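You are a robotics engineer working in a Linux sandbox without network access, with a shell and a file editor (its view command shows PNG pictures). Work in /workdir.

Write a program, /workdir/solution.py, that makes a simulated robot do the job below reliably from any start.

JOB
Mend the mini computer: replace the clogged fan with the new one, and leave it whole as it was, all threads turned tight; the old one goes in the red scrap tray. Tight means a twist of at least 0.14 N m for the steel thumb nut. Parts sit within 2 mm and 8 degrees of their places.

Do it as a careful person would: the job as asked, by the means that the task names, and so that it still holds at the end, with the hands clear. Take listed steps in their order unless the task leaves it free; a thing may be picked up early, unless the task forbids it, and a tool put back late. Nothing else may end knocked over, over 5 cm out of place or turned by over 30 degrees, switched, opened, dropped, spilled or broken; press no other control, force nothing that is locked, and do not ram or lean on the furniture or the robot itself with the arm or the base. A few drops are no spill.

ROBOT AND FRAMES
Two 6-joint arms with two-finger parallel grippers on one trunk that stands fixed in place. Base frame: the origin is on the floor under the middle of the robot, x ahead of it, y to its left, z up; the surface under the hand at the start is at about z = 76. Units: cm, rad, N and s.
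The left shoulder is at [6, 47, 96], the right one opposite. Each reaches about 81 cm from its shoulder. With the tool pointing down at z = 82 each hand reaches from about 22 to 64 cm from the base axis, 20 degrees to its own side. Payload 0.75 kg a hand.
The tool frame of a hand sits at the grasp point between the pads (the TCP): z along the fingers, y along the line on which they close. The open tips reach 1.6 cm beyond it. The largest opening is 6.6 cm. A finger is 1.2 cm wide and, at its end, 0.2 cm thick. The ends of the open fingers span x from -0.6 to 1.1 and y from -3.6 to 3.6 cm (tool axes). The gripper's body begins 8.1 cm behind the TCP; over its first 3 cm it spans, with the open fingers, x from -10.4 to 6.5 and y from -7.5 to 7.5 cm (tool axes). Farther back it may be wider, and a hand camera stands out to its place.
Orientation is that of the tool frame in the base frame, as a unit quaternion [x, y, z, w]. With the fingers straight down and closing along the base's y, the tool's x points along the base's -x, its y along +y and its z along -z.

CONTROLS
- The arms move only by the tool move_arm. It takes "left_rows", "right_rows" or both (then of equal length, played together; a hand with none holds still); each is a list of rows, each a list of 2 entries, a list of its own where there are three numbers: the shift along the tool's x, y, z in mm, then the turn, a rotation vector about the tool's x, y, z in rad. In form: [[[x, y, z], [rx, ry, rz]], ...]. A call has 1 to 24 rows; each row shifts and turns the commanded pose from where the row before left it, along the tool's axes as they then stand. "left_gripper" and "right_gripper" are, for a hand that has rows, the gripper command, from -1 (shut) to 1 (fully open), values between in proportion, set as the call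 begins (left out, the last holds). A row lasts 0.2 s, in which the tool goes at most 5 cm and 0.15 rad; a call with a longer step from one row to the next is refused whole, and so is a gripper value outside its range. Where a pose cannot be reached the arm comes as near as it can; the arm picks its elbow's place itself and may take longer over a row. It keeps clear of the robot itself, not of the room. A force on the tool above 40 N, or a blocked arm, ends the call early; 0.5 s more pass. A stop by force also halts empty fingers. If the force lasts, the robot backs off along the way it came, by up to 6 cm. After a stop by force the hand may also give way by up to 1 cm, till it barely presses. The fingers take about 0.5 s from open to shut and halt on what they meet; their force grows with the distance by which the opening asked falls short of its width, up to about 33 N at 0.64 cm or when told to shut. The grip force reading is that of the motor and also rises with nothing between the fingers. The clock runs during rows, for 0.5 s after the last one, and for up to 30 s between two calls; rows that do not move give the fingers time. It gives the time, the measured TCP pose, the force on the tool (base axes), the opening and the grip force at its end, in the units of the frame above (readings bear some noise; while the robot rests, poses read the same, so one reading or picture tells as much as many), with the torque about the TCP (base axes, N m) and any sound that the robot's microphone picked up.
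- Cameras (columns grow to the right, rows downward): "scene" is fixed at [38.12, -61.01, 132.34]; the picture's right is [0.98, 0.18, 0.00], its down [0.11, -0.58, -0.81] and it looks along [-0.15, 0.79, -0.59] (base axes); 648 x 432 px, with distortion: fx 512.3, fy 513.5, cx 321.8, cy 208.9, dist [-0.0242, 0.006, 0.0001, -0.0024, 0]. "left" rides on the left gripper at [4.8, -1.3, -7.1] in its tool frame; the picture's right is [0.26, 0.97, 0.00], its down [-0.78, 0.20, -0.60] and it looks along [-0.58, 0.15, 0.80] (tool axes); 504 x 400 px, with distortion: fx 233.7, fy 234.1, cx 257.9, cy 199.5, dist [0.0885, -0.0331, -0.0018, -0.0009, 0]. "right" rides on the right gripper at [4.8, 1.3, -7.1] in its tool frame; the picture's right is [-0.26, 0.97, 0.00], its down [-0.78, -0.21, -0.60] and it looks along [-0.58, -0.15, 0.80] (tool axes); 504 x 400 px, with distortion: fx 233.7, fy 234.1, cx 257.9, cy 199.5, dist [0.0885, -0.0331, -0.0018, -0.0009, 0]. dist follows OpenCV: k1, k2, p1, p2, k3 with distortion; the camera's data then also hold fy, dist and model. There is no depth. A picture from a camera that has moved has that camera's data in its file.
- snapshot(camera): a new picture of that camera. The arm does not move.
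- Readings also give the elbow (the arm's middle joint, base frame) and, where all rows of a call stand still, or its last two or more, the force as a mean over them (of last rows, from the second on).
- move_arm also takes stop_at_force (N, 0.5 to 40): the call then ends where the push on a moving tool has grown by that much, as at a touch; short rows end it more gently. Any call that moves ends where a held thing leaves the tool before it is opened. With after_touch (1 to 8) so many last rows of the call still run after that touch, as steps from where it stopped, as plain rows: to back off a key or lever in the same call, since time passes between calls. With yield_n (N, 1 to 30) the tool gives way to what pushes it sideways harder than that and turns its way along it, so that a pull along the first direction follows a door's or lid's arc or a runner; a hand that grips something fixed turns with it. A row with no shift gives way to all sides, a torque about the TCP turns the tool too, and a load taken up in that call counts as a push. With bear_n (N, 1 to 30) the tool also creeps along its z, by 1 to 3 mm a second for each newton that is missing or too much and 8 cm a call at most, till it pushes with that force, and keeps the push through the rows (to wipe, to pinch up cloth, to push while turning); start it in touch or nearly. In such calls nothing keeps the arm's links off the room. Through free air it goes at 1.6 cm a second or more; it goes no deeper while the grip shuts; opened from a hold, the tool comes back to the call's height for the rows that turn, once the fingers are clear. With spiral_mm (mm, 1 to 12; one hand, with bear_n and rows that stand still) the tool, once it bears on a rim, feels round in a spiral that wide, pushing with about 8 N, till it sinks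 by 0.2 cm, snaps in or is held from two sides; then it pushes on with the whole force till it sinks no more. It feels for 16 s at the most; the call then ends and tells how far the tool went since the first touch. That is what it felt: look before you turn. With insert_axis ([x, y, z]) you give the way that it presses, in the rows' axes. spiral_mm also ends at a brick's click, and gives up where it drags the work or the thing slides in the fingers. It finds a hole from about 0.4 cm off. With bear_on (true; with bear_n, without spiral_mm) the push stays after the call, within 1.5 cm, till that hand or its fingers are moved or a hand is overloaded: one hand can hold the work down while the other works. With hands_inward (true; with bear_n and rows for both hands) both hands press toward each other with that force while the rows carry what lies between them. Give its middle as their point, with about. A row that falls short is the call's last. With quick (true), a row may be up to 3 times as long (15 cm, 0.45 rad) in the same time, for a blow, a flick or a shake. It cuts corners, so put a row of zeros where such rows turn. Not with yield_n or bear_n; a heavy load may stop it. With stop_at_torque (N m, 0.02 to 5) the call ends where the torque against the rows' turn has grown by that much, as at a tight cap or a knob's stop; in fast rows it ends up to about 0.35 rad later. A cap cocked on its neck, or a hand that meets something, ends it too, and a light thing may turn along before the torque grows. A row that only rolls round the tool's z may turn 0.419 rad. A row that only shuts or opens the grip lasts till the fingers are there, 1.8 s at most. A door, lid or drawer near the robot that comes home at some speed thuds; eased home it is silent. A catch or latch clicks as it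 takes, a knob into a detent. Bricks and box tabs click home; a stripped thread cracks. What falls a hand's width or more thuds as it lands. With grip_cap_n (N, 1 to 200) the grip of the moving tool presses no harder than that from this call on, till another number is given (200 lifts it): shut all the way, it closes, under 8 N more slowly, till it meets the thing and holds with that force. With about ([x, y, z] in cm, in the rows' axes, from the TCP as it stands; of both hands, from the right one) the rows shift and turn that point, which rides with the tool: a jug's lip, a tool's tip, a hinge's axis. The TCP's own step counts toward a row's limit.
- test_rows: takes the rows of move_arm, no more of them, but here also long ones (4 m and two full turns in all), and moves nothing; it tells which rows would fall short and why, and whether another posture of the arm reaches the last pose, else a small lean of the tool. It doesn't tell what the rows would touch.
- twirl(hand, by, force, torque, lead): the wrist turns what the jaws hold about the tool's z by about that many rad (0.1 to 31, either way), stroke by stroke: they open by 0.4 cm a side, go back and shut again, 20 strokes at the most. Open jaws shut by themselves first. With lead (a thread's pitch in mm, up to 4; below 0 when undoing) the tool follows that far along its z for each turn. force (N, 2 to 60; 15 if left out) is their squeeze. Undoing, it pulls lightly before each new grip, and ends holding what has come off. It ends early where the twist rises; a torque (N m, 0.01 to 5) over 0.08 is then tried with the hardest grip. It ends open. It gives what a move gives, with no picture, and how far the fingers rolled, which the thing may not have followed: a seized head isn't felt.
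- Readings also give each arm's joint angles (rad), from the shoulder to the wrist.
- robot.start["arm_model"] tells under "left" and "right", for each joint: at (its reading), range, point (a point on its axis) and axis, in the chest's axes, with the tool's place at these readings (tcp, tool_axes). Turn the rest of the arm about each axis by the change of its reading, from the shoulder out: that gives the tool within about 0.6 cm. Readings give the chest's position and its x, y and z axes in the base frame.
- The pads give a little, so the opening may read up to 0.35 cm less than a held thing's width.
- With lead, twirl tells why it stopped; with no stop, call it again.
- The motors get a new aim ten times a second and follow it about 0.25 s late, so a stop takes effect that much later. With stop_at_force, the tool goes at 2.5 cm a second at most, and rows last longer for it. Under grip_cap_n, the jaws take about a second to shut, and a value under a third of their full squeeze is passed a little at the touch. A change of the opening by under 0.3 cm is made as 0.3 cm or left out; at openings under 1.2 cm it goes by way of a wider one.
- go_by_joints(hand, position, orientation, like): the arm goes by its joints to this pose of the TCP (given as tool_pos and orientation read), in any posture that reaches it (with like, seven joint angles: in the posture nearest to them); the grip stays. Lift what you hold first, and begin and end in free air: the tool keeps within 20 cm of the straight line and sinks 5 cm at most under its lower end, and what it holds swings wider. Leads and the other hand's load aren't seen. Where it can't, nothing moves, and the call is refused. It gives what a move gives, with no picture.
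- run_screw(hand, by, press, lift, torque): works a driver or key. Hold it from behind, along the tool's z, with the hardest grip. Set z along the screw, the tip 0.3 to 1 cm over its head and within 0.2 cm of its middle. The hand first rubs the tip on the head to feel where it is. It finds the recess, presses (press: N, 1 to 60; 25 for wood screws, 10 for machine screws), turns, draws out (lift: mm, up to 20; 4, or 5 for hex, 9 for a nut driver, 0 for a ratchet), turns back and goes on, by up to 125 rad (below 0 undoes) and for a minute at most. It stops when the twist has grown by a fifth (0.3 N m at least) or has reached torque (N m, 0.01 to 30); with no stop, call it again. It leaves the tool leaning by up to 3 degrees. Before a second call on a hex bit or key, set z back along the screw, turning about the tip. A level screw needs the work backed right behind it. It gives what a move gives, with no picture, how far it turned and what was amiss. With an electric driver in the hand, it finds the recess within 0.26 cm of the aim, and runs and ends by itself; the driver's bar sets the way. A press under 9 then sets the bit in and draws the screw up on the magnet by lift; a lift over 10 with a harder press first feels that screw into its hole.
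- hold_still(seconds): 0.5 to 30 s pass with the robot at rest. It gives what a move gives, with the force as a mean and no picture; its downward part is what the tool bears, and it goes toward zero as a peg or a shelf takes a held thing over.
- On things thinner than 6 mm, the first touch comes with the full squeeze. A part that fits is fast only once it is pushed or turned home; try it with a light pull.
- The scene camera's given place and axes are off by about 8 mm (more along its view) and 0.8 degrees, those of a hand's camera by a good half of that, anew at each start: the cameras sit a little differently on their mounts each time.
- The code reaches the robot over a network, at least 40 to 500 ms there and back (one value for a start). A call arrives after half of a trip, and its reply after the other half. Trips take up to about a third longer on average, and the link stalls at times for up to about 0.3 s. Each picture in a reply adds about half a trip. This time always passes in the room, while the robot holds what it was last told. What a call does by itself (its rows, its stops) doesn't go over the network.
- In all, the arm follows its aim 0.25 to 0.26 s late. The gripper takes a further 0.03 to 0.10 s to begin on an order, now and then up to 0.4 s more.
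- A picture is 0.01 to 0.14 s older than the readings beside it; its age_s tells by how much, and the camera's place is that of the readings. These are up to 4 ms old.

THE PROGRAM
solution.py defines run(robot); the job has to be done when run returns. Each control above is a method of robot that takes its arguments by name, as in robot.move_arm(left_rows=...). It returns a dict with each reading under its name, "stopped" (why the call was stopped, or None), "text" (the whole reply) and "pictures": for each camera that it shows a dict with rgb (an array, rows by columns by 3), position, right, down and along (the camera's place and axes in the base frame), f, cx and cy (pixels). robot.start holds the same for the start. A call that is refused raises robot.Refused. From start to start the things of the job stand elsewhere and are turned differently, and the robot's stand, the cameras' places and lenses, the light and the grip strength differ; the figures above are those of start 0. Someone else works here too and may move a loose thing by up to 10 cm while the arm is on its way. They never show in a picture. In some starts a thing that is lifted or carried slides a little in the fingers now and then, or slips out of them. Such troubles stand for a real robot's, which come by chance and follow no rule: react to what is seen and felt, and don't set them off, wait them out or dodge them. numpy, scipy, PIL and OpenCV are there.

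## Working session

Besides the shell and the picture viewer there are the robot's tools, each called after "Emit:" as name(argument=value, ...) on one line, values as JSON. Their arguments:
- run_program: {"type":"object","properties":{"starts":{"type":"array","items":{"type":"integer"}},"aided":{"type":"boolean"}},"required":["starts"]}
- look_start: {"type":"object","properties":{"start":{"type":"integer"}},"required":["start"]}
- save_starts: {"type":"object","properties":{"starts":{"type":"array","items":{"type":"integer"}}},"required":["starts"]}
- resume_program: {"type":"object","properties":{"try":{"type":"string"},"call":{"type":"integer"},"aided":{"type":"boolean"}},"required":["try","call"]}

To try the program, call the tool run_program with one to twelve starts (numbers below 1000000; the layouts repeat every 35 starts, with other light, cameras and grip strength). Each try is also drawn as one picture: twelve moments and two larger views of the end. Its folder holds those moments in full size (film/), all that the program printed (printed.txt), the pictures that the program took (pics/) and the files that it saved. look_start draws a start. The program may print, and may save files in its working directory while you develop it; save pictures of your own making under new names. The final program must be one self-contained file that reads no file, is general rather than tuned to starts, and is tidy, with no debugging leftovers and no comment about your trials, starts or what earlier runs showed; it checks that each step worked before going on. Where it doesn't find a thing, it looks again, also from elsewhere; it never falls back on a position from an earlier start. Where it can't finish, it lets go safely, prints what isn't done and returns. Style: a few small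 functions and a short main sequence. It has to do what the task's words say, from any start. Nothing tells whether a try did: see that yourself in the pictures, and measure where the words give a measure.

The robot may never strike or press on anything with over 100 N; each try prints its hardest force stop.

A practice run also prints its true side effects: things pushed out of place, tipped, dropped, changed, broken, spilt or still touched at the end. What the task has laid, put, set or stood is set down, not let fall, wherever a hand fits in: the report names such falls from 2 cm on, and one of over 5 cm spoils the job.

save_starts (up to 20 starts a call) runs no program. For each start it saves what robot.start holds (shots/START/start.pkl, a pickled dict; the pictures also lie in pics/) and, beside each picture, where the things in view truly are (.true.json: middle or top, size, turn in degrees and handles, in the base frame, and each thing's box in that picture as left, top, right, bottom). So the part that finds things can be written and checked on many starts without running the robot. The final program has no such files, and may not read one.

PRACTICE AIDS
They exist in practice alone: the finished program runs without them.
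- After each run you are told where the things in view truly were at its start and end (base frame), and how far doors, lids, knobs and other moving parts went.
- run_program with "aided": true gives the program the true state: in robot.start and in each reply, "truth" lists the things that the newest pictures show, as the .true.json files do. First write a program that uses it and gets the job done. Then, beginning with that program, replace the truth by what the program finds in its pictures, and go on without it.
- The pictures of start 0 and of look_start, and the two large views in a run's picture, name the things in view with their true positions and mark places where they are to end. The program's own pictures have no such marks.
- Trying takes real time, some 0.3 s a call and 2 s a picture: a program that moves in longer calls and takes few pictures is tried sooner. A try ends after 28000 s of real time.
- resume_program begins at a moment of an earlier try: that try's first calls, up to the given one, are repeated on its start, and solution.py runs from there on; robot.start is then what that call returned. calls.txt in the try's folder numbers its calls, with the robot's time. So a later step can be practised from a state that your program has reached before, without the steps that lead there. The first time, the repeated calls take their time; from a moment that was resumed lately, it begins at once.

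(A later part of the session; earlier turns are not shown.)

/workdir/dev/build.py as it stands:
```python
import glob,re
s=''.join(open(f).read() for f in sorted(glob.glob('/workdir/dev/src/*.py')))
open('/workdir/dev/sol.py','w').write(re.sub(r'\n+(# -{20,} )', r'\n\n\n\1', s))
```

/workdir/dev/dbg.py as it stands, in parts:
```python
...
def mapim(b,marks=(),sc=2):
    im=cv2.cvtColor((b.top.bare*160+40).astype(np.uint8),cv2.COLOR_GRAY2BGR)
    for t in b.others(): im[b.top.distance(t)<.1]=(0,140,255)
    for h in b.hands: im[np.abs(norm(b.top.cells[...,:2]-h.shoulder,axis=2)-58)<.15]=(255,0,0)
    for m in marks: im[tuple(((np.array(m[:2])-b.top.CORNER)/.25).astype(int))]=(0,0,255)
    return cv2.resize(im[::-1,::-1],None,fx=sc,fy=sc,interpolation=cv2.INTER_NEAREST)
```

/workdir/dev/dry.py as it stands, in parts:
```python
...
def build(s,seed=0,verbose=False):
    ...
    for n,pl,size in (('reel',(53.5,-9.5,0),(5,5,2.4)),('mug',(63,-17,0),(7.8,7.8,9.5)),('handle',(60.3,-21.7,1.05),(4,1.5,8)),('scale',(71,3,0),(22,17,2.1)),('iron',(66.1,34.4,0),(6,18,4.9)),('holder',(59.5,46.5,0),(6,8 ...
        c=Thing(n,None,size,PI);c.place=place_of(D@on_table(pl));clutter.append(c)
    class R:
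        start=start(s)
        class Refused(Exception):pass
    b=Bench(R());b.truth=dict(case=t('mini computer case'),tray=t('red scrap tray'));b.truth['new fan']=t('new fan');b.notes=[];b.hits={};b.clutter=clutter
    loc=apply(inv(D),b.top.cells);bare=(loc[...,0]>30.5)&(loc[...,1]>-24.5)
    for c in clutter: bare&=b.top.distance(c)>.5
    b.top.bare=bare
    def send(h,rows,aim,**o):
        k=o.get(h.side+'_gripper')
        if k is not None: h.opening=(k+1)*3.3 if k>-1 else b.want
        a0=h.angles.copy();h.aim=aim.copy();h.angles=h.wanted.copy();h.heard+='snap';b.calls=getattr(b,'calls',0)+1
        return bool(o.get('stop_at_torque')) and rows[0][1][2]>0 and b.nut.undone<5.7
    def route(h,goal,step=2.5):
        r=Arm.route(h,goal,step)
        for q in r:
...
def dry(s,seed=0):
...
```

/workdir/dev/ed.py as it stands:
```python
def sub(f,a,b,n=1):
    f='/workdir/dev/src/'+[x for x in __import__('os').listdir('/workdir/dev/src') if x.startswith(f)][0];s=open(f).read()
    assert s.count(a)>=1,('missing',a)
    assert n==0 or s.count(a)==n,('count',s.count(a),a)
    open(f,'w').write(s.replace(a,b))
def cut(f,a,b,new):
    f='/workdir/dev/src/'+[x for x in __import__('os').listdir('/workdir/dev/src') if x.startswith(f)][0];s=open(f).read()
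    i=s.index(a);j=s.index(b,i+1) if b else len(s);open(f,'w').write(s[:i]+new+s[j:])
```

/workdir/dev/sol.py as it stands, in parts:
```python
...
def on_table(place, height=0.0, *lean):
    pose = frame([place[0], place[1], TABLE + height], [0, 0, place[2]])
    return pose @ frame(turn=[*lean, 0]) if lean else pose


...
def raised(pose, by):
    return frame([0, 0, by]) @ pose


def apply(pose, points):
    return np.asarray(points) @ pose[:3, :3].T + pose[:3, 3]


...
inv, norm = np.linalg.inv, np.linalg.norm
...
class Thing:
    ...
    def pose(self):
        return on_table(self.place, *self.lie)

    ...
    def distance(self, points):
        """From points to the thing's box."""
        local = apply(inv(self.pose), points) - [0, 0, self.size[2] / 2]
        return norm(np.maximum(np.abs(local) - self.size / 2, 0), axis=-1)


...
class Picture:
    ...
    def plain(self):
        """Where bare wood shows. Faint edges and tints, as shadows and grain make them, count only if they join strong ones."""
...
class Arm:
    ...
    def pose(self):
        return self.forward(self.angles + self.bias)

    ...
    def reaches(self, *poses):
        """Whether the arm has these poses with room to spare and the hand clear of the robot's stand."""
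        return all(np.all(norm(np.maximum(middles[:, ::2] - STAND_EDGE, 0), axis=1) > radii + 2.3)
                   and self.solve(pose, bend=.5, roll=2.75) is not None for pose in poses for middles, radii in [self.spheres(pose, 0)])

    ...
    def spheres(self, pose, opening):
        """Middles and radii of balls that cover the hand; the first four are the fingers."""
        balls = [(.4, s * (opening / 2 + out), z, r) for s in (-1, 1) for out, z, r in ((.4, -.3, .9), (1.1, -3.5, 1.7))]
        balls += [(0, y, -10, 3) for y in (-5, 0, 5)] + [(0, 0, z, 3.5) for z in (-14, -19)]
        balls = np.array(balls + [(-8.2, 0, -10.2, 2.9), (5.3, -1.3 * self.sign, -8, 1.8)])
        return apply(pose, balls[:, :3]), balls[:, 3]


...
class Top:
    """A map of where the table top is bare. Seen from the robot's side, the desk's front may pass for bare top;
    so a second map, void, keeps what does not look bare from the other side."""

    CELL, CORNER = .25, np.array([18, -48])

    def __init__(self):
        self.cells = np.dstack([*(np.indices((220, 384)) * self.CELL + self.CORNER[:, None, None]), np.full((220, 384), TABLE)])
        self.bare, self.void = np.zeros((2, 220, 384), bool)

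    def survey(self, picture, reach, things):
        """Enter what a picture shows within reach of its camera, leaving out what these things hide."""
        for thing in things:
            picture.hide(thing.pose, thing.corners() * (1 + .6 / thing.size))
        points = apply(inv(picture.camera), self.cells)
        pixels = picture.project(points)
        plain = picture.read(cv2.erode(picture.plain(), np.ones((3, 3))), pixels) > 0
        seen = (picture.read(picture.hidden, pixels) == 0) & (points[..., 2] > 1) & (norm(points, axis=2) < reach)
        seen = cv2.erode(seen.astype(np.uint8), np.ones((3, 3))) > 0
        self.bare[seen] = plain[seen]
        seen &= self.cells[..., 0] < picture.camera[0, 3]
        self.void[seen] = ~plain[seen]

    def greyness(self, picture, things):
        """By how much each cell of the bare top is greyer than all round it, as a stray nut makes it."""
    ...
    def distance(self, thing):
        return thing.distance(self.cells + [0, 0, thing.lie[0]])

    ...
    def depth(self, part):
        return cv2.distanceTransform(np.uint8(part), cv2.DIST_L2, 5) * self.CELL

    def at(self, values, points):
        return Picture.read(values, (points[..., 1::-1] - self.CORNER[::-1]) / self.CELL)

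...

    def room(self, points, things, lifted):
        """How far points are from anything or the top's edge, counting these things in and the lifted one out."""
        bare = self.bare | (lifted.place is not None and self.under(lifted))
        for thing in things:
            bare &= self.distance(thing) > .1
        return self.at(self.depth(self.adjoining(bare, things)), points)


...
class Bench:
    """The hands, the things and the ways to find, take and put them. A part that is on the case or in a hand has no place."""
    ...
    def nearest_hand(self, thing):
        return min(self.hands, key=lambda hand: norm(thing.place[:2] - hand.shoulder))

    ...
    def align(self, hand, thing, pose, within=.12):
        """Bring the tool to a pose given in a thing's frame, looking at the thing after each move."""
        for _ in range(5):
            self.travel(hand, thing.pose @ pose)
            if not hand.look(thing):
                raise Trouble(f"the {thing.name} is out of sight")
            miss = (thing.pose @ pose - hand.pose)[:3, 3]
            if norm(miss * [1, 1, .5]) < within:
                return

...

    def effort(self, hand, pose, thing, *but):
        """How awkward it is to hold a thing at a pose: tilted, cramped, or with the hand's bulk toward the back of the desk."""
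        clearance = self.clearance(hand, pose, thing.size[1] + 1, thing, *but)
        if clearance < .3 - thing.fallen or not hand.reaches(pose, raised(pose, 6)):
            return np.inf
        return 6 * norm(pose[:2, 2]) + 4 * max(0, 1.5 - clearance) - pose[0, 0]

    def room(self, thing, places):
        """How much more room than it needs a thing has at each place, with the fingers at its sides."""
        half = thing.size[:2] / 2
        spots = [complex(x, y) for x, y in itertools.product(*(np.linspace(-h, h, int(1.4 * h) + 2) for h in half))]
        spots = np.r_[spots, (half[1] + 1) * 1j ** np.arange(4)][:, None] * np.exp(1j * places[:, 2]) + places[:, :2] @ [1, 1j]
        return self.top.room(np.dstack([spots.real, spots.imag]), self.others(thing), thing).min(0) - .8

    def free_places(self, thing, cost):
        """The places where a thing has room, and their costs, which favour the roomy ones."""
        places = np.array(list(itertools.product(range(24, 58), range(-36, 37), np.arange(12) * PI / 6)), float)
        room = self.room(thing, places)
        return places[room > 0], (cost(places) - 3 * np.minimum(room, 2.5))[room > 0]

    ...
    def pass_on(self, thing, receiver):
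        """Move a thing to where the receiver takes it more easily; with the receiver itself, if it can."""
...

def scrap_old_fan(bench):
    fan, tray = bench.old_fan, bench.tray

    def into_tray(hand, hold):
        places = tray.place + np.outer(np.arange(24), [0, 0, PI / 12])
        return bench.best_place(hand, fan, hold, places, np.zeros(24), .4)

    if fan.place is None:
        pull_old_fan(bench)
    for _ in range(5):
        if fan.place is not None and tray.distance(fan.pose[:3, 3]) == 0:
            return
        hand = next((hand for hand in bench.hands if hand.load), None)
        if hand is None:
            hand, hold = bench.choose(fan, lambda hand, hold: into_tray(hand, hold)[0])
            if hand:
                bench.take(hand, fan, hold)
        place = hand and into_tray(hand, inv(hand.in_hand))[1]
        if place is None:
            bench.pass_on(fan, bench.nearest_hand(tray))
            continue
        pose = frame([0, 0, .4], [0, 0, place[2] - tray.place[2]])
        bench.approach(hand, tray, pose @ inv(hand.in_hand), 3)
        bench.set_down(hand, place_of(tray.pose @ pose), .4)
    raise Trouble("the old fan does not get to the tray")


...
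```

View /workdir/dev/o.png

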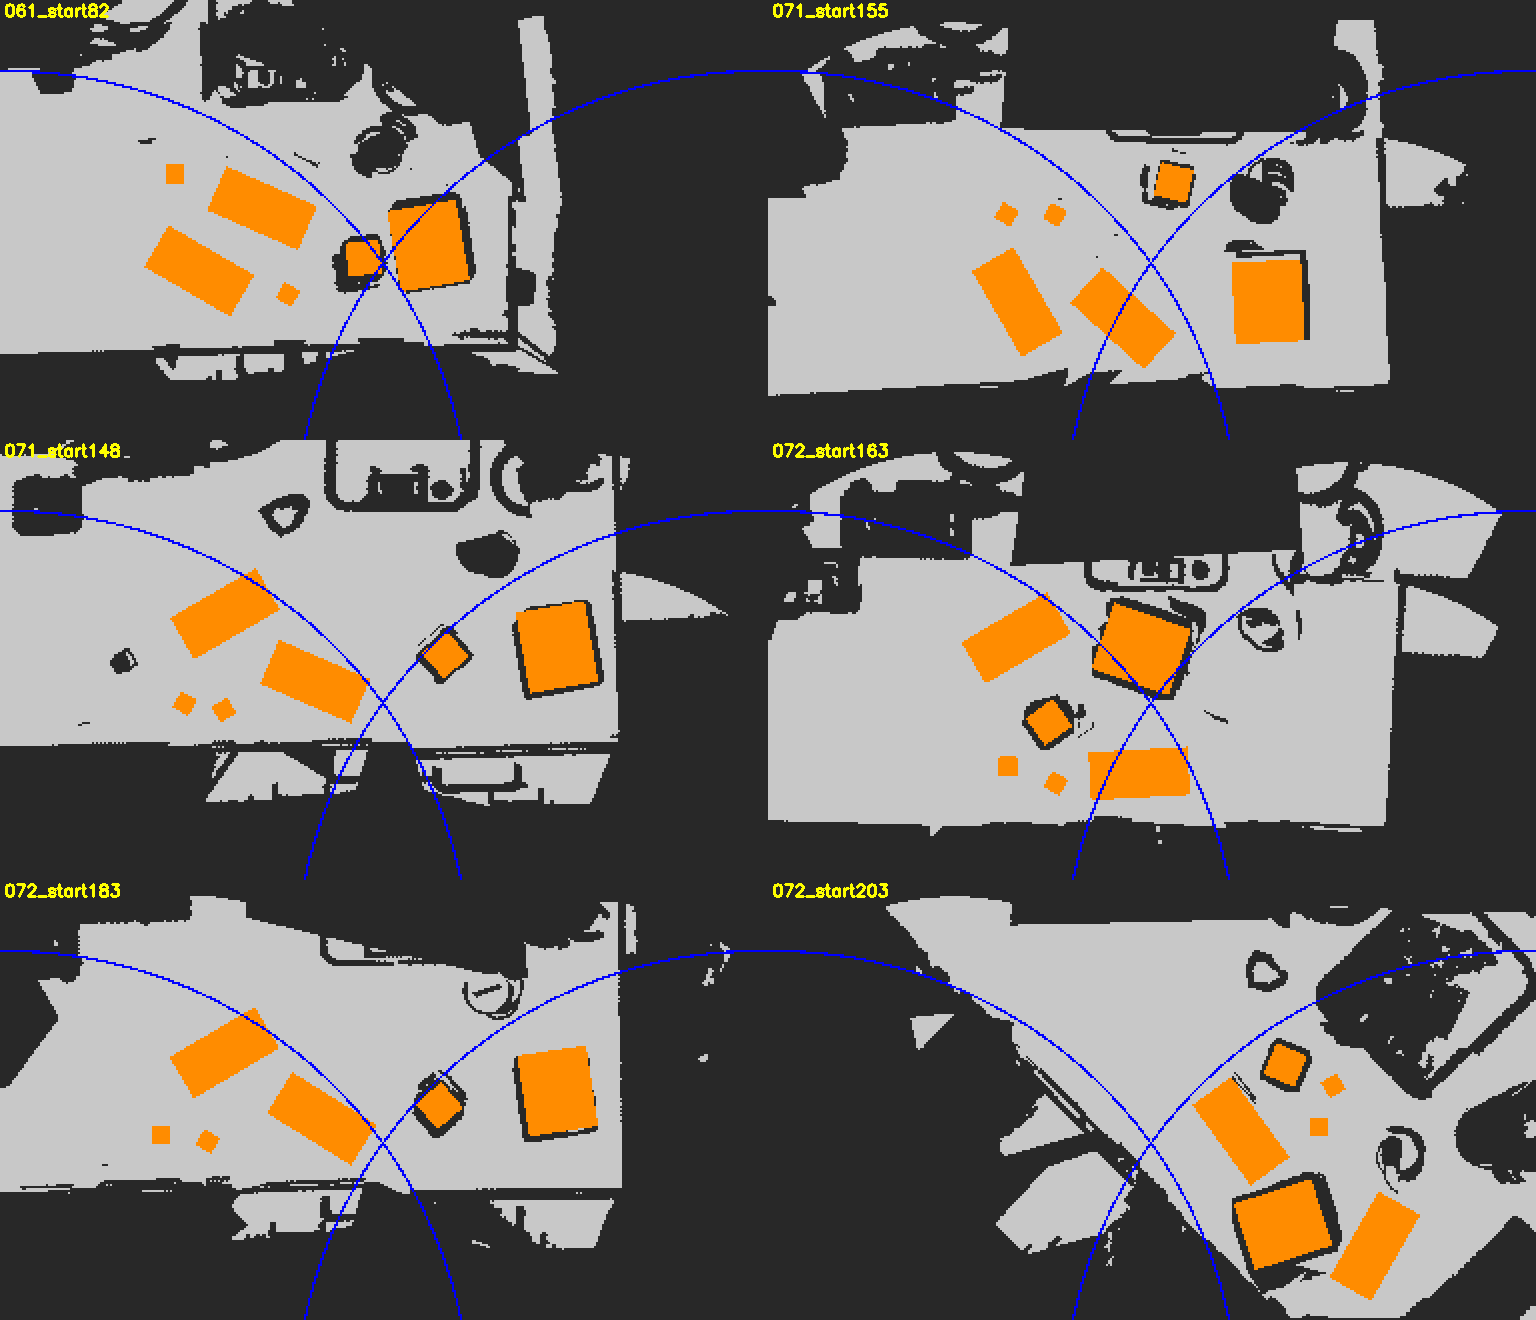

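```bash
cd /workdir/dev; cat ed.py; python - <<'E'
from ed import *
sub('f','''    so a second map, void, keeps what does not look bare from the other side."""''','''    so a second map, void, keeps what does not look bare from the other side. A third, leeway, is the distance to clutter."""''')
sub('f','''        self.bare, self.void = np.zeros((2, 220, 384), bool)
''','''        self.bare, self.void = np.zeros((2, 220, 384), bool)
        self.leeway = self.depth(self.bare)
''')
sub('f','''        self.void[seen] = ~plain[seen]
''','''        self.void[seen] = ~plain[seen]
        self.leeway = self.depth(np.any([self.bare, *(self.distance(thing) < 1.2 for thing in things)], 0))
''')
sub('g','''        return 6 * norm(pose[:2, 2]) + 4 * max(0, 1.5 - clearance) - pose[0, 0]
''','''        middles, radii = hand.spheres(pose, thing.size[1] + 1.5)
        leeway = (self.top.at(self.top.leeway, middles) - radii)[:4].min()
        return 6 * norm(pose[:2, 2]) + 4 * max(0, 1.5 - clearance) + 6 * max(0, 1 - leeway) - pose[0, 0]
''')
E
python build.py; sed -i 's/    b.top.bare=bare$/    b.top.bare=bare;b.top.leeway=b.top.depth(bare)/' dry.py; grep -n "def read" -A8 src/c*.py; time python dry.py 1 all > dry_new1.txt; diff dry_base1.txt dry_new1.txt | cut -c1-260
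```

```text
def sub(f,a,b,n=1):
    f='/workdir/dev/src/'+[x for x in __import__('os').listdir('/workdir/dev/src') if x.startswith(f)][0];s=open(f).read()
    assert s.count(a)>=1,('missing',a)
    assert n==0 or s.count(a)==n,('count',s.count(a),a)
    open(f,'w').write(s.replace(a,b))
def cut(f,a,b,new):
    f='/workdir/dev/src/'+[x for x in __import__('os').listdir('/workdir/dev/src') if x.startswith(f)][0];s=open(f).read()
    i=s.index(a);j=s.index(b,i+1) if b else len(s);open(f,'w').write(s[:i]+new+s[j:])
26:    def read(image, pixels):
27-        return cv2.remap(image, pixels.astype(np.float32), None, cv2.INTER_LINEAR, borderMode=cv2.BORDER_REPLICATE)
28-
29-    def cover(self, pixels):
30-        """Leave out the hull of these pixels."""
31-        hull = cv2.convexHull(np.round(pixels).astype(np.int32))
32-        cv2.fillConvexPoly(self.hidden, hull, 1)
33-        cv2.polylines(self.hidden, [hull], True, 1, 8)
34-
1,35c1,35
< 0 l l:nut(36,16) l:nut(35,11) l:lid(50,25) GAP10 pull0.5/0.6 l:old fan(38,-4) r:old fan(39,-14) 
< 1 l l:nut(36,6) l:nut(34,20) l:lid(45,25) GAP10 pull0.5/0.6 l:old fan(36,-3) r:old fan(35,-19) 
< 2 l l:nut(36,6) l:nut(36,26) l:lid(47,23) GAP10 pull0.5/0.6 l:old fan(37,-6) r:old fan(41,-17) l:new fan(37,-1) l:case(39,15) 
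< 3 l l:nut(34,3) l:nut(50,16) l:lid(37,21) GAP10 pull0.5/0.6 l:old fan(33,-6) 
< 4 l l:nut(50,21) l:nut(32,9) l:lid(38,27) GAP10 pull0.5/0.6 l:old fan(39,-4) r:old fan(35,-15) 
< 5 l l:nut(46,14) l:nut(46,8) l:case(36,3) l:lid(35,15) GAP10 pull-0.2/0.6 l:old fan(32,-9) r:new fan(43,-3) l:new fan(50,20) 
< 6 l l:case(42,6) l:nut(48,16) l:nut(41,18) l:lid(33,9) GAP11 pull0.5/0.6 l:old fan(34,-2) r:old fan(36,-20) l:new fan(32,-3) l:case(46,2) 
< 7 l l:case(39,4) l:nut(51,21) l:nut(34,7) l:lid(40,20) GAP6 pull0.5/0.6 l:old fan(40,-9) r:old fan(52,-3) r:case(37,-5) 
< 8 l l:nut(41,25) l:case(45,8) l:nut(40,19) l:lid(52,22) GAP9 pull-0.5/0.6 l:old fan(40,-5) r:old fan(46,-21) l:new fan(46,31) l:case(43,5) 
< 9 l l:case(42,13) l:nut(33,8) l:nut(32,14) l:lid(40,23) GAP10 pull0.5/0.6 l:old fan(37,-10) l:case(43,16) 
< 10 l l:case(38,7) l:nut(36,23) l:nut(36,-1) l:case(38,7) l:lid(46,19) GAP9 pull0.5/0.6 l:old fan(52,6) r:new fan(36,-8) l:new fan(52,27) l:case(36,6) 
< 11 l l:nut(48,16) l:nut(45,22) l:lid(34,19) GAP11 pull0.5/0.6 l:old fan(32,-2) r:old fan(38,-12) 
< 12 l l:case(48,13) l:nut(50,25) l:nut(36,10) l:lid(40,21) GAP10 l:case(47,12) !scrap old fan: the hands could not both get at the case where it stood pull-0.2/0.6 l:old fan(47,4) r:old fan(42,-5) l:case(51,16) {('scrap_old_fan', 'right', 'reel'): (-0.1)}
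< 13 l l:nut(50,19) l:nut(50,25) l:lid(40,27) GAP10 pull-0.2/0.6 l:old fan(37,-7) r:old fan(37,-18) 
< 14 l l:case(41,3) l:nut(31,6) l:nut(31,0) l:case(41,3) l:lid(42,21) GAP10 pull-0.2/0.6 l:old fan(37,-6) r:old fan(35,-15) l:case(43,-1) 
< 15 l l:nut(45,12) l:nut(45,18) l:lid(34,17) GAP10 pull-0.2/0.6 l:old fan(40,-4) r:old fan(36,-14) l:new fan(51,23) {('fit_new_fan', 'left', 'iron'): (-0.5)}
< 16 l l:nut(34,4) l:nut(32,10) l:lid(42,21) GAP10 pull0.5/0.6 l:old fan(40,-5) r:old fan(34,-18) 
< 17 l l:nut(37,9) l:case(45,13) l:nut(40,5) l:lid(41,27) GAP10 pull0.5/0.6 l:old fan(35,-3) 
< 18 l l:nut(36,5) l:nut(35,19) l:lid(46,25) GAP10 pull0.5/0.6 l:old fan(38,-6) 
< 19 l l:nut(48,20) l:nut(32,3) l:lid(36,24) GAP10 pull0.5/0.6 l:old fan(42,-7) r:old fan(37,-18) l:new fan(31,12) l:case(40,11) 
< 20 l l:nut(45,24) l:case(45,13) l:nut(38,23) l:lid(34,13) GAP10 pull0.5/0.6 l:old fan(34,-12) l:case(46,12) 
< 21 l r:case(33,2) l:nut(45,18) l:nut(41,24) l:lid(35,16) GAP10 pull0.5/0.6 l:old fan(47,6) l:new fan(32,25) 
< 22 l l:nut(46,16) l:nut(46,22) l:lid(36,20) GAP10 pull0.5/0.6 l:old fan(37,-7) 
< 23 l l:case(34,1) l:nut(45,13) l:nut(45,19) l:lid(35,20) GAP10 pull0.5/0.6 l:old fan(47,0) l:case(34,-2) 
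< 24 l l:nut(34,18) l:nut(39,22) l:lid(45,14) GAP10 pull0.5/0.6 l:old fan(35,-12) r:new fan(30,-1) 
< 25 l l:nut(46,28) l:nut(48,17) l:lid(35,22) GAP7 pull0.5/0.6 l:old fan(30,6) l:new fan(33,-3) 
< 26 l l:nut(47,20) l:nut(33,3) l:lid(35,25) GAP10 pull0.5/0.6 l:old fan(34,-4) r:old fan(35,-19) l:new fan(49,27) {('scrap_old_fan', 'trunk'): 1}
< 27 l l:nut(35,8) l:nut(52,24) l:lid(40,25) GAP10 pull0.5/0.6 l:old fan(36,-1) r:old fan(41,-16) l:new fan(37,1) 
< 28 r r:case(41,-9) r:nut(32,-8) r:nut(36,-5) r:lid(43,-23) GAP8 pull0.5/0.6 r:old fan(30,-17) r:case(43,-5) 
< 29 l l:nut(41,24) l:nut(39,20) l:lid(50,17) GAP10 pull0.5/0.6 l:old fan(49,-4) r:old fan(43,-12) l:new fan(45,30) 
< 30 l l:nut(48,20) l:nut(33,3) l:lid(36,24) GAP11 pull0.2/0.6 l:old fan(32,-4) r:old fan(31,-18) l:new fan(31,-4) 
< 31 l l:case(42,10) l:nut(36,2) l:nut(36,21) l:lid(47,21) GAP10 pull0.5/0.6 l:old fan(37,-5) r:old fan(40,-14) l:new fan(55,27) l:case(44,7) 
< 32 l l:nut(32,2) l:nut(31,8) l:lid(42,21) GAP8 pull0.5/0.6 l:old fan(31,-9) r:old fan(36,-19) l:new fan(31,18) 
< 33 l l:nut(36,4) l:nut(32,17) l:lid(41,23) GAP10 pull0.5/0.6 l:old fan(36,-3) r:old fan(36,-13) 
< 34 l l:nut(31,12) l:nut(32,18) l:lid(44,22) GAP10 pull0.5/0.6 l:old fan(36,-6) r:old fan(35,-17) l:case(38,6) 
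---
> 0 l !take off nut: OpenCV(4.12.0) /io/opencv/modules/imgproc/src/imgwarp.cp !take off nut: OpenCV(4.12.0) /io/opencv/modules/imgproc/src/imgwarp.cp !take off nut: OpenCV(4.12.0) /io/opencv/modules/imgproc/src/imgwarp.cp !take off nut: OpenCV(4.12.0) /io/open
> 1 l !take off nut: OpenCV(4.12.0) /io/opencv/modules/imgproc/src/imgwarp.cp !take off nut: OpenCV(4.12.0) /io/opencv/modules/imgproc/src/imgwarp.cp !take off nut: OpenCV(4.12.0) /io/opencv/modules/imgproc/src/imgwarp.cp !take off nut: OpenCV(4.12.0) /io/open
> 2 l !take off nut: OpenCV(4.12.0) /io/opencv/modules/imgproc/src/imgwarp.cp !take off nut: OpenCV(4.12.0) /io/opencv/modules/imgproc/src/imgwarp.cp !take off nut: OpenCV(4.12.0) /io/opencv/modules/imgproc/src/imgwarp.cp !take off nut: OpenCV(4.12.0) /io/open
> 3 l !take off nut: OpenCV(4.12.0) /io/opencv/modules/imgproc/src/imgwarp.cp !take off nut: OpenCV(4.12.0) /io/opencv/modules/imgproc/src/imgwarp.cp !take off nut: OpenCV(4.12.0) /io/opencv/modules/imgproc/src/imgwarp.cp !take off nut: OpenCV(4.12.0) /io/open
> 4 l !take off nut: OpenCV(4.12.0) /io/opencv/modules/imgproc/src/imgwarp.cp !take off nut: OpenCV(4.12.0) /io/opencv/modules/imgproc/src/imgwarp.cp !take off nut: OpenCV(4.12.0) /io/opencv/modules/imgproc/src/imgwarp.cp !take off nut: OpenCV(4.12.0) /io/open
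> 5 l !take off nut: OpenCV(4.12.0) /io/opencv/modules/imgproc/src/imgwarp.cp !take off nut: OpenCV(4.12.0) /io/opencv/modules/imgproc/src/imgwarp.cp !take off nut: OpenCV(4.12.0) /io/opencv/modules/imgproc/src/imgwarp.cp !take off nut: OpenCV(4.12.0) /io/open
> 6 None !take off nut: OpenCV(4.12.0) /io/opencv/modules/imgproc/src/imgwarp.cp !take off nut: OpenCV(4.12.0) /io/opencv/modules/imgproc/src/imgwarp.cp !take off nut: OpenCV(4.12.0) /io/opencv/modules/imgproc/src/imgwarp.cp !take off nut: OpenCV(4.12.0) /io/o
> 7 None !take off nut: OpenCV(4.12.0) /io/opencv/modules/imgproc/src/imgwarp.cp !take off nut: OpenCV(4.12.0) /io/opencv/modules/imgproc/src/imgwarp.cp !take off nut: OpenCV(4.12.0) /io/opencv/modules/imgproc/src/imgwarp.cp !take off nut: OpenCV(4.12.0) /io/o
> 8 l !take off nut: OpenCV(4.12.0) /io/opencv/modules/imgproc/src/imgwarp.cp !take off nut: OpenCV(4.12.0) /io/opencv/modules/imgproc/src/imgwarp.cp !take off nut: OpenCV(4.12.0) /io/opencv/modules/imgproc/src/imgwarp.cp !take off nut: OpenCV(4.12.0) /io/open
> 9 None !take off nut: OpenCV(4.12.0) /io/opencv/modules/imgproc/src/imgwarp.cp !take off nut: OpenCV(4.12.0) /io/opencv/modules/imgproc/src/imgwarp.cp !take off nut: OpenCV(4.12.0) /io/opencv/modules/imgproc/src/imgwarp.cp !take off nut: OpenCV(4.12.0) /io/o
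> 10 None !take off nut: OpenCV(4.12.0) /io/opencv/modules/imgproc/src/imgwarp.cp !take off nut: OpenCV(4.12.0) /io/opencv/modules/imgproc/src/imgwarp.cp !take off nut: OpenCV(4.12.0) /io/opencv/modules/imgproc/src/imgwarp.cp !take off nut: OpenCV(4.12.0) /io/
> 11 l !take off nut: OpenCV(4.12.0) /io/opencv/modules/imgproc/src/imgwarp.cp !take off nut: OpenCV(4.12.0) /io/opencv/modules/imgproc/src/imgwarp.cp !take off nut: OpenCV(4.12.0) /io/opencv/modules/imgproc/src/imgwarp.cp !take off nut: OpenCV(4.12.0) /io/ope
> 12 None !take off nut: OpenCV(4.12.0) /io/opencv/modules/imgproc/src/imgwarp.cp !take off nut: OpenCV(4.12.0) /io/opencv/modules/imgproc/src/imgwarp.cp !take off nut: OpenCV(4.12.0) /io/opencv/modules/imgproc/src/imgwarp.cp !take off nut: OpenCV(4.12.0) /io/
> 13 l !take off nut: OpenCV(4.12.0) /io/opencv/modules/imgproc/src/imgwarp.cp !take off nut: OpenCV(4.12.0) /io/opencv/modules/imgproc/src/imgwarp.cp !take off nut: OpenCV(4.12.0) /io/opencv/modules/imgproc/src/imgwarp.cp !take off nut: OpenCV(4.12.0) /io/ope
> 14 None !take off nut: OpenCV(4.12.0) /io/opencv/modules/imgproc/src/imgwarp.cp !take off nut: OpenCV(4.12.0) /io/opencv/modules/imgproc/src/imgwarp.cp !take off nut: OpenCV(4.12.0) /io/opencv/modules/imgproc/src/imgwarp.cp !take off nut: OpenCV(4.12.0) /io/
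> 15 l !take off nut: OpenCV(4.12.0) /io/opencv/modules/imgproc/src/imgwarp.cp !take off nut: OpenCV(4.12.0) /io/opencv/modules/imgproc/src/imgwarp.cp !take off nut: OpenCV(4.12.0) /io/opencv/modules/imgproc/src/imgwarp.cp !take off nut: OpenCV(4.12.0) /io/ope
> 16 l !take off nut: OpenCV(4.12.0) /io/opencv/modules/imgproc/src/imgwarp.cp !take off nut: OpenCV(4.12.0) /io/opencv/modules/imgproc/src/imgwarp.cp !take off nut: OpenCV(4.12.0) /io/opencv/modules/imgproc/src/imgwarp.cp !take off nut: OpenCV(4.12.0) /io/ope
> 17 l !take off nut: OpenCV(4.12.0) /io/opencv/modules/imgproc/src/imgwarp.cp !take off nut: OpenCV(4.12.0) /io/opencv/modules/imgproc/src/imgwarp.cp !take off nut: OpenCV(4.12.0) /io/opencv/modules/imgproc/src/imgwarp.cp !take off nut: OpenCV(4.12.0) /io/ope
> 18 l !take off nut: OpenCV(4.12.0) /io/opencv/modules/imgproc/src/imgwarp.cp !take off nut: OpenCV(4.12.0) /io/opencv/modules/imgproc/src/imgwarp.cp !take off nut: OpenCV(4.12.0) /io/opencv/modules/imgproc/src/imgwarp.cp !take off nut: OpenCV(4.12.0) /io/ope
> 19 l !take off nut: OpenCV(4.12.0) /io/opencv/modules/imgproc/src/imgwarp.cp !take off nut: OpenCV(4.12.0) /io/opencv/modules/imgproc/src/imgwarp.cp !take off nut: OpenCV(4.12.0) /io/opencv/modules/imgproc/src/imgwarp.cp !take off nut: OpenCV(4.12.0) /io/ope
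> 20 l !take off nut: OpenCV(4.12.0) /io/opencv/modules/imgproc/src/imgwarp.cp !take off nut: OpenCV(4.12.0) /io/opencv/modules/imgproc/src/imgwarp.cp !take off nut: OpenCV(4.12.0) /io/opencv/modules/imgproc/src/imgwarp.cp !take off nut: OpenCV(4.12.0) /io/ope
> 21 None !take off nut: OpenCV(4.12.0) /io/opencv/modules/imgproc/src/imgwarp.cp !take off nut: OpenCV(4.12.0) /io/opencv/modules/imgproc/src/imgwarp.cp !take off nut: OpenCV(4.12.0) /io/opencv/modules/imgproc/src/imgwarp.cp !take off nut: OpenCV(4.12.0) /io/
> 22 l !take off nut: OpenCV(4.12.0) /io/opencv/modules/imgproc/src/imgwarp.cp !take off nut: OpenCV(4.12.0) /io/opencv/modules/imgproc/src/imgwarp.cp !take off nut: OpenCV(4.12.0) /io/opencv/modules/imgproc/src/imgwarp.cp !take off nut: OpenCV(4.12.0) /io/ope
> 23 None !take off nut: OpenCV(4.12.0) /io/opencv/modules/imgproc/src/imgwarp.cp !take off nut: OpenCV(4.12.0) /io/opencv/modules/imgproc/src/imgwarp.cp !take off nut: OpenCV(4.12.0) /io/opencv/modules/imgproc/src/imgwarp.cp !take off nut: OpenCV(4.12.0) /io/
> 24 l !take off nut: OpenCV(4.12.0) /io/opencv/modules/imgproc/src/imgwarp.cp !take off nut: OpenCV(4.12.0) /io/opencv/modules/imgproc/src/imgwarp.cp !take off nut: OpenCV(4.12.0) /io/opencv/modules/imgproc/src/imgwarp.cp !take off nut: OpenCV(4.12.0) /io/ope
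> 25 l !take off nut: OpenCV(4.12.0) /io/opencv/modules/imgproc/src/imgwarp.cp !take off nut: OpenCV(4.12.0) /io/opencv/modules/imgproc/src/imgwarp.cp !take off nut: OpenCV(4.12.0) /io/opencv/modules/imgproc/src/imgwarp.cp !take off nut: OpenCV(4.12.0) /io/ope
> 26 l !take off nut: OpenCV(4.12.0) /io/opencv/modules/imgproc/src/imgwarp.cp !take off nut: OpenCV(4.12.0) /io/opencv/modules/imgproc/src/imgwarp.cp !take off nut: OpenCV(4.12.0) /io/opencv/modules/imgproc/src/imgwarp.cp !take off nut: OpenCV(4.12.0) /io/ope
> 27 l !take off nut: OpenCV(4.12.0) /io/opencv/modules/imgproc/src/imgwarp.cp !take off nut: OpenCV(4.12.0) /io/opencv/modules/imgproc/src/imgwarp.cp !take off nut: OpenCV(4.12.0) /io/opencv/modules/imgproc/src/imgwarp.cp !take off nut: OpenCV(4.12.0) /io/ope
> 28 None !take off nut: OpenCV(4.12.0) /io/opencv/modules/imgproc/src/imgwarp.cp !take off nut: OpenCV(4.12.0) /io/opencv/modules/imgproc/src/imgwarp.cp !take off nut: OpenCV(4.12.0) /io/opencv/modules/imgproc/src/imgwarp.cp !take off nut: OpenCV(4.12.0) /io/
> 29 l !take off nut: OpenCV(4.12.0) /io/opencv/modules/imgproc/src/imgwarp.cp !take off nut: OpenCV(4.12.0) /io/opencv/modules/imgproc/src/imgwarp.cp !take off nut: OpenCV(4.12.0) /io/opencv/modules/imgproc/src/imgwarp.cp !take off nut: OpenCV(4.12.0) /io/ope
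> 30 l !take off nut: OpenCV(4.12.0) /io/opencv/modules/imgproc/src/imgwarp.cp !take off nut: OpenCV(4.12.0) /io/opencv/modules/imgproc/src/imgwarp.cp !take off nut: OpenCV(4.12.0) /io/opencv/modules/imgproc/src/imgwarp.cp !take off nut: OpenCV(4.12.0) /io/ope
> 31 None !take off nut: OpenCV(4.12.0) /io/opencv/modules/imgproc/src/imgwarp.cp !take off nut: OpenCV(4.12.0) /io/opencv/modules/imgproc/src/imgwarp.cp !take off nut: OpenCV(4.12.0) /io/opencv/modules/imgproc/src/imgwarp.cp !take off nut: OpenCV(4.12.0) /io/
> 32 l !take off nut: OpenCV(4.12.0) /io/opencv/modules/imgproc/src/imgwarp.cp !take off nut: OpenCV(4.12.0) /io/opencv/modules/imgproc/src/imgwarp.cp !take off nut: OpenCV(4.12.0) /io/opencv/modules/imgproc/src/imgwarp.cp !take off nut: OpenCV(4.12.0) /io/ope
> 33 l !take off nut: OpenCV(4.12.0) /io/opencv/modules/imgproc/src/imgwarp.cp !take off nut: OpenCV(4.12.0) /io/opencv/modules/imgproc/src/imgwarp.cp !take off nut: OpenCV(4.12.0) /io/opencv/modules/imgproc/src/imgwarp.cp !take off nut: OpenCV(4.12.0) /io/ope
> 34 l !take off nut: OpenCV(4.12.0) /io/opencv/modules/imgproc/src/imgwarp.cp !take off nut: OpenCV(4.12.0) /io/opencv/modules/imgproc/src/imgwarp.cp !take off nut: OpenCV(4.12.0) /io/opencv/modules/imgproc/src/imgwarp.cp !take off nut: OpenCV(4.12.0) /io/ope
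real	1m49.850s
user	3m17.398s
sys	0m13.509s
```

```bash
cd /workdir/dev; python - <<'E'
from ed import *
sub('g','''(self.top.at(self.top.leeway, middles) - radii)[:4].min()''','''(self.top.at(self.top.leeway, middles[None, :4]) - radii[:4]).min()''')
E
python build.py; python dry.py 1 all 12 | cut -c1-300 && time python dry.py 1 all > dry_new1.txt; diff dry_base1.txt dry_new1.txt | cut -c1-260 | head -50
```

```text
12 l l:case(48,13) l:nut(50,25) l:nut(36,10) l:lid(40,21) GAP10 l:case(47,12) !scrap old fan: the hands could not both get at the case where it stood pull-0.2/0.6 l:old fan(47,4) r:old fan(42,-5) l:case(51,16) {('scrap_old_fan', 'right', 'reel'): (-0.1)}
4,5c4,5
< 3 l l:nut(34,3) l:nut(50,16) l:lid(37,21) GAP10 pull0.5/0.6 l:old fan(33,-6) 
< 4 l l:nut(50,21) l:nut(32,9) l:lid(38,27) GAP10 pull0.5/0.6 l:old fan(39,-4) r:old fan(35,-15) 
---
> 3 l l:nut(34,3) l:nut(50,15) l:lid(36,21) GAP10 pull0.5/0.6 l:old fan(33,-6) 
> 4 l l:nut(32,9) l:nut(35,24) l:lid(47,25) GAP10 pull0.5/0.6 l:old fan(39,-4) r:old fan(35,-15) 
7,9c7,9
< 6 l l:case(42,6) l:nut(48,16) l:nut(41,18) l:lid(33,9) GAP11 pull0.5/0.6 l:old fan(34,-2) r:old fan(36,-20) l:new fan(32,-3) l:case(46,2) 
< 7 l l:case(39,4) l:nut(51,21) l:nut(34,7) l:lid(40,20) GAP6 pull0.5/0.6 l:old fan(40,-9) r:old fan(52,-3) r:case(37,-5) 
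< 8 l l:nut(41,25) l:case(45,8) l:nut(40,19) l:lid(52,22) GAP9 pull-0.5/0.6 l:old fan(40,-5) r:old fan(46,-21) l:new fan(46,31) l:case(43,5) 
---
> 6 l r:case(43,8) l:nut(47,19) l:nut(37,17) l:lid(34,5) GAP10 pull-0.5/0.6 l:old fan(45,-8) r:old fan(36,-20) l:new fan(32,23) r:case(45,2) 
> 7 l r:case(39,4) l:nut(51,21) l:nut(34,7) l:lid(40,20) GAP6 pull0.5/0.6 l:old fan(40,-9) r:old fan(52,-3) r:case(37,-5) 
> 8 l l:nut(41,25) l:case(45,8) l:nut(40,19) l:lid(52,22) GAP9 pull-0.5/0.6 l:old fan(41,-4) r:old fan(46,-21) l:new fan(46,31) l:case(43,5) 
11c11
< 10 l l:case(38,7) l:nut(36,23) l:nut(36,-1) l:case(38,7) l:lid(46,19) GAP9 pull0.5/0.6 l:old fan(52,6) r:new fan(36,-8) l:new fan(52,27) l:case(36,6) 
---
> 10 l r:case(38,7) l:nut(36,23) l:nut(36,-1) l:case(38,7) l:lid(46,19) GAP9 pull0.5/0.6 l:old fan(52,6) r:new fan(37,-8) l:new fan(52,27) l:case(37,6) 
14c14
< 13 l l:nut(50,19) l:nut(50,25) l:lid(40,27) GAP10 pull-0.2/0.6 l:old fan(37,-7) r:old fan(37,-18) 
---
> 13 l l:nut(50,19) l:nut(50,25) l:lid(40,27) GAP10 pull-0.2/0.6 l:old fan(39,-6) r:old fan(37,-18) 
20c20
< 19 l l:nut(48,20) l:nut(32,3) l:lid(36,24) GAP10 pull0.5/0.6 l:old fan(42,-7) r:old fan(37,-18) l:new fan(31,12) l:case(40,11) 
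---
> 19 l l:nut(47,21) l:nut(32,3) l:lid(36,24) GAP10 pull0.5/0.6 l:old fan(42,-7) r:old fan(37,-18) l:new fan(32,-4) l:case(40,11) 
25,26c25,26
< 24 l l:nut(34,18) l:nut(39,22) l:lid(45,14) GAP10 pull0.5/0.6 l:old fan(35,-12) r:new fan(30,-1) 
< 25 l l:nut(46,28) l:nut(48,17) l:lid(35,22) GAP7 pull0.5/0.6 l:old fan(30,6) l:new fan(33,-3) 
---
> 24 l l:nut(34,18) l:nut(39,22) l:lid(45,14) GAP10 pull0.5/0.6 l:old fan(35,-12) r:new fan(30,-2) 
> 25 l l:nut(46,28) l:nut(48,17) l:lid(35,22) GAP7 pull0.5/0.6 l:old fan(30,6) l:new fan(34,-3) 
28,29c28,29
< 27 l l:nut(35,8) l:nut(52,24) l:lid(40,25) GAP10 pull0.5/0.6 l:old fan(36,-1) r:old fan(41,-16) l:new fan(37,1) 
< 28 r r:case(41,-9) r:nut(32,-8) r:nut(36,-5) r:lid(43,-23) GAP8 pull0.5/0.6 r:old fan(30,-17) r:case(43,-5) 
---
> 27 l l:nut(35,8) l:nut(52,24) l:lid(40,25) GAP10 pull0.5/0.6 l:old fan(36,-2) r:old fan(41,-16) l:new fan(37,1) 
> 28 r r:case(41,-9) r:nut(32,-8) r:nut(36,-5) r:lid(44,-22) GAP8 r:case(41,-9) pull0.5/0.6 r:old fan(30,-17) r:case(43,-5) 
31,33c31,33
< 30 l l:nut(48,20) l:nut(33,3) l:lid(36,24) GAP11 pull0.2/0.6 l:old fan(32,-4) r:old fan(31,-18) l:new fan(31,-4) 
< 31 l l:case(42,10) l:nut(36,2) l:nut(36,21) l:lid(47,21) GAP10 pull0.5/0.6 l:old fan(37,-5) r:old fan(40,-14) l:new fan(55,27) l:case(44,7) 
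< 32 l l:nut(32,2) l:nut(31,8) l:lid(42,21) GAP8 pull0.5/0.6 l:old fan(31,-9) r:old fan(36,-19) l:new fan(31,18) 
---
> 30 l l:nut(47,21) l:nut(33,3) l:lid(36,24) GAP10 pull0.2/0.6 l:old fan(32,-4) r:old fan(31,-18) l:new fan(31,-4) 
> 31 l l:case(42,10) l:nut(36,2) l:nut(36,21) l:lid(47,21) GAP10 pull0.5/0.6 l:old fan(37,-5) r:old fan(40,-14) l:new fan(54,28) l:case(44,7) 
> 32 l l:nut(32,2) l:nut(31,8) l:lid(42,21) GAP8 pull0.5/0.6 l:old fan(32,-9) r:old fan(36,-19) l:new fan(31,18) 
real	4m24.449s
user	7m20.516s
sys	0m14.795s
```

```bash
cd /workdir/dev; cat > t10.py <<'E'
from dry import *
import dry as D
orig=Bench.park
def park(self,hand,cost,receiver=None):
    th=hand.load
    if receiver and not getattr(self,'shown',0):
        self.shown=1
        places,costs=self.free_places(th,cost);hold=inv(hand.in_hand)
        wrist = apply(hold, [0, 0, -20])
        radii = np.abs((places[:, :2] - hand.shoulder) @ [1, 1j] + complex(*wrist[:2]) * np.exp(1j * places[:, 2]))
        order=[i for i in np.argsort(costs) if 24<radii[i]<57.5]
        print(len(order))
        out=[]
        for r,i in enumerate(order[:260]):
            P=on_table(places[i]);e=self.effort(hand,P@hold,th)
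            if e<np.inf:
                es=[self.effort(receiver,P@o,th) for o in th.grasps];k=int(np.argmin(es))
                out.append((costs[i]+e+es[k],r,places[i],costs[i],e,es[k],th.grasps[k][2,0],self.room(th,places[i][None])[0]))
        for o in sorted(out,key=lambda o:o[0])[:14]: print(*[np.round(x,1) for x in o])
        cv2.imwrite('o.png',mapim(self,sc=3))
    return orig(self,hand,cost,receiver)
Bench.park=park
print(D.dry(12,1))
E
python t10.py
```

```text
1704
53.8 1 [47.   4.   3.1] 25.0 9.7 19.1 -0.5 0.2
inf 4 [51.   7.   3.7] 34.1 5.9 inf -0.0 0.2
inf 5 [52.   7.   4.2] 35.5 10.2 inf -0.0 0.2
inf 6 [52.   7.   3.7] 35.5 3.5 inf -0.0 0.2
inf 8 [53.   8.   4.2] 36.7 9.5 inf -0.0 0.7
inf 9 [54.   8.   3.7] 36.8 2.0 inf -0.0 1.2
inf 10 [54.   8.   4.2] 36.8 8.0 inf -0.0 1.2
inf 11 [53.   8.   3.7] 36.8 4.0 inf -0.0 0.7
inf 13 [53.   7.   4.2] 37.0 12.0 inf -0.0 0.2
inf 14 [53.   7.   3.7] 37.0 2.0 inf -0.0 0.2
inf 17 [52.   8.   3.7] 37.4 6.4 inf -0.0 0.0
inf 18 [54.   9.   4.2] 39.7 7.0 inf -0.0 0.7
inf 22 [54.   9.   3.7] 40.2 4.5 inf -0.0 0.5
inf 24 [55.   9.   3.7] 40.5 7.4 inf -0.0 1.0
12 l l:case(48,13) l:nut(50,25) l:nut(36,10) l:lid(40,21) GAP10 l:case(47,12) !scrap old fan: the hands could not both get at the case where it stood pull-0.2/0.6 l:old fan(47,4) r:old fan(42,-5) l:case(51,16) {('scrap_old_fan', 'right', 'reel'): np.float64(-0.1)}
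```

View /workdir/dev/o.png

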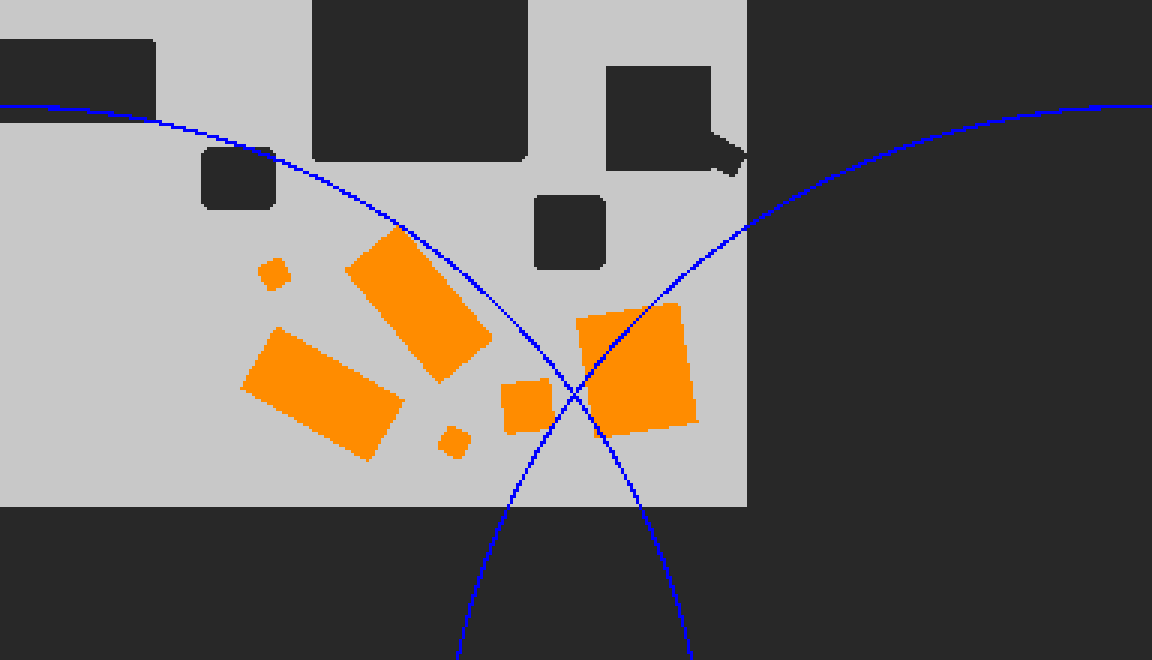

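```bash
cd /workdir/dev; python - <<'E'
from ed import *
cut('g','    def effort(self','    def room(self','''    def crowding(self, hand, pose, opening):
        """By how much the fingers come too close to clutter."""
        middles, radii = hand.spheres(pose, opening)
        return max(0, 1 - (self.top.at(self.top.leeway, middles[None, :4]) - radii[:4]).min())

    def effort(self, hand, pose, thing, *but):
        """How awkward it is to hold a thing at a pose: tilted, cramped, or with the hand's bulk toward the back of the desk."""
        clearance = self.clearance(hand, pose, thing.size[1] + 1, thing, *but)
        if clearance < .3 - thing.fallen or not hand.reaches(pose, raised(pose, 6)):
            return np.inf
        crowding = 0 if thing is self.case else self.crowding(hand, pose, thing.size[1] + 1.5)
        return 6 * norm(pose[:2, 2]) + 4 * max(0, 1.5 - clearance) + 4 * crowding - pose[0, 0]

''')
sub('h','''def scrap_old_fan(bench):
''','''def scrap_old_fan(bench):
    """A hand that does not reach the tray sets the fan down: to take it again more aslant if that will do, else for the other hand."""
''')
sub('h','''    for _ in range(5):
        if fan.place is not None and tray''','''    for tries in range(5):
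        if fan.place is not None and tray''')
sub('h','''            bench.pass_on(fan, bench.nearest_hand(tray))
''','''            again = hand and not tries and any(into_tray(hand, hold)[0] < np.inf for hold in fan.grasps)
            bench.pass_on(fan, hand if again else bench.nearest_hand(tray))
''')
E
python build.py; python dry.py 1 all 12 | cut -c1-300 && time python dry.py 1 all > dry_new1.txt; diff dry_base1.txt dry_new1.txt | grep '^>' | cut -c1-260 | head -50
```

```text
12 l l:case(48,13) l:nut(50,25) l:nut(36,10) l:lid(40,21) GAP10 l:case(47,12) !scrap old fan: the hands could not both get at the case where it stood pull-0.2/0.6 l:old fan(47,32) l:old fan(42,-5) l:case(51,16) 
> 4 l l:nut(32,9) l:nut(35,24) l:lid(47,25) GAP10 pull0.5/0.6 l:old fan(39,-4) r:old fan(35,-15) 
> 10 l l:case(38,7) l:nut(36,23) l:nut(36,-1) l:case(38,7) l:lid(46,19) GAP9 pull0.5/0.6 l:old fan(52,6) r:new fan(43,-4) l:new fan(52,27) l:case(36,6) 
> 11 l l:nut(48,16) l:nut(45,22) l:lid(34,19) GAP11 pull0.5/0.6 l:old fan(42,29) l:old fan(38,-12) 
> 12 l l:case(48,13) l:nut(50,25) l:nut(36,10) l:lid(40,21) GAP10 l:case(47,12) !scrap old fan: the hands could not both get at the case where it stood pull-0.2/0.6 l:old fan(47,32) l:old fan(42,-5) l:case(51,16) 
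> 19 l l:nut(47,21) l:nut(32,3) l:lid(36,24) GAP10 pull0.5/0.6 l:old fan(42,-7) r:old fan(37,-18) l:new fan(32,-4) l:case(40,11) 
> 24 l l:nut(34,18) l:nut(39,22) l:lid(45,14) GAP10 pull0.5/0.6 l:old fan(35,-12) r:new fan(30,-2) 
> 25 l l:nut(46,28) l:nut(48,17) l:lid(35,22) GAP7 pull0.5/0.6 l:old fan(30,6) l:new fan(34,-3) 
> 27 l l:nut(35,8) l:nut(52,24) l:lid(40,25) GAP10 pull0.5/0.6 l:old fan(36,-2) r:old fan(41,-16) l:new fan(37,1) 
> 28 r r:case(41,-9) r:nut(32,-8) r:nut(36,-5) r:lid(44,-22) GAP8 r:case(41,-9) pull0.5/0.6 r:old fan(30,-17) r:case(43,-5) 
> 30 l l:nut(47,21) l:nut(33,3) l:lid(36,24) GAP10 pull0.2/0.6 l:old fan(32,-4) r:old fan(31,-18) l:new fan(31,-4) 
> 31 l l:case(42,10) l:nut(36,2) l:nut(36,21) l:lid(47,21) GAP10 pull0.5/0.6 l:old fan(37,-5) r:old fan(40,-14) l:new fan(54,28) l:case(44,7) 
> 32 l l:nut(32,2) l:nut(31,8) l:lid(42,21) GAP8 pull0.5/0.6 l:old fan(32,-9) r:old fan(36,-19) l:new fan(31,18) 
real	4m20.137s
user	7m11.530s
sys	0m13.980s
```

```bash
cd /workdir/dev; cp sol.py /workdir/solution.py; cp sol.py cand_078.py
```

```text
(no output)
```

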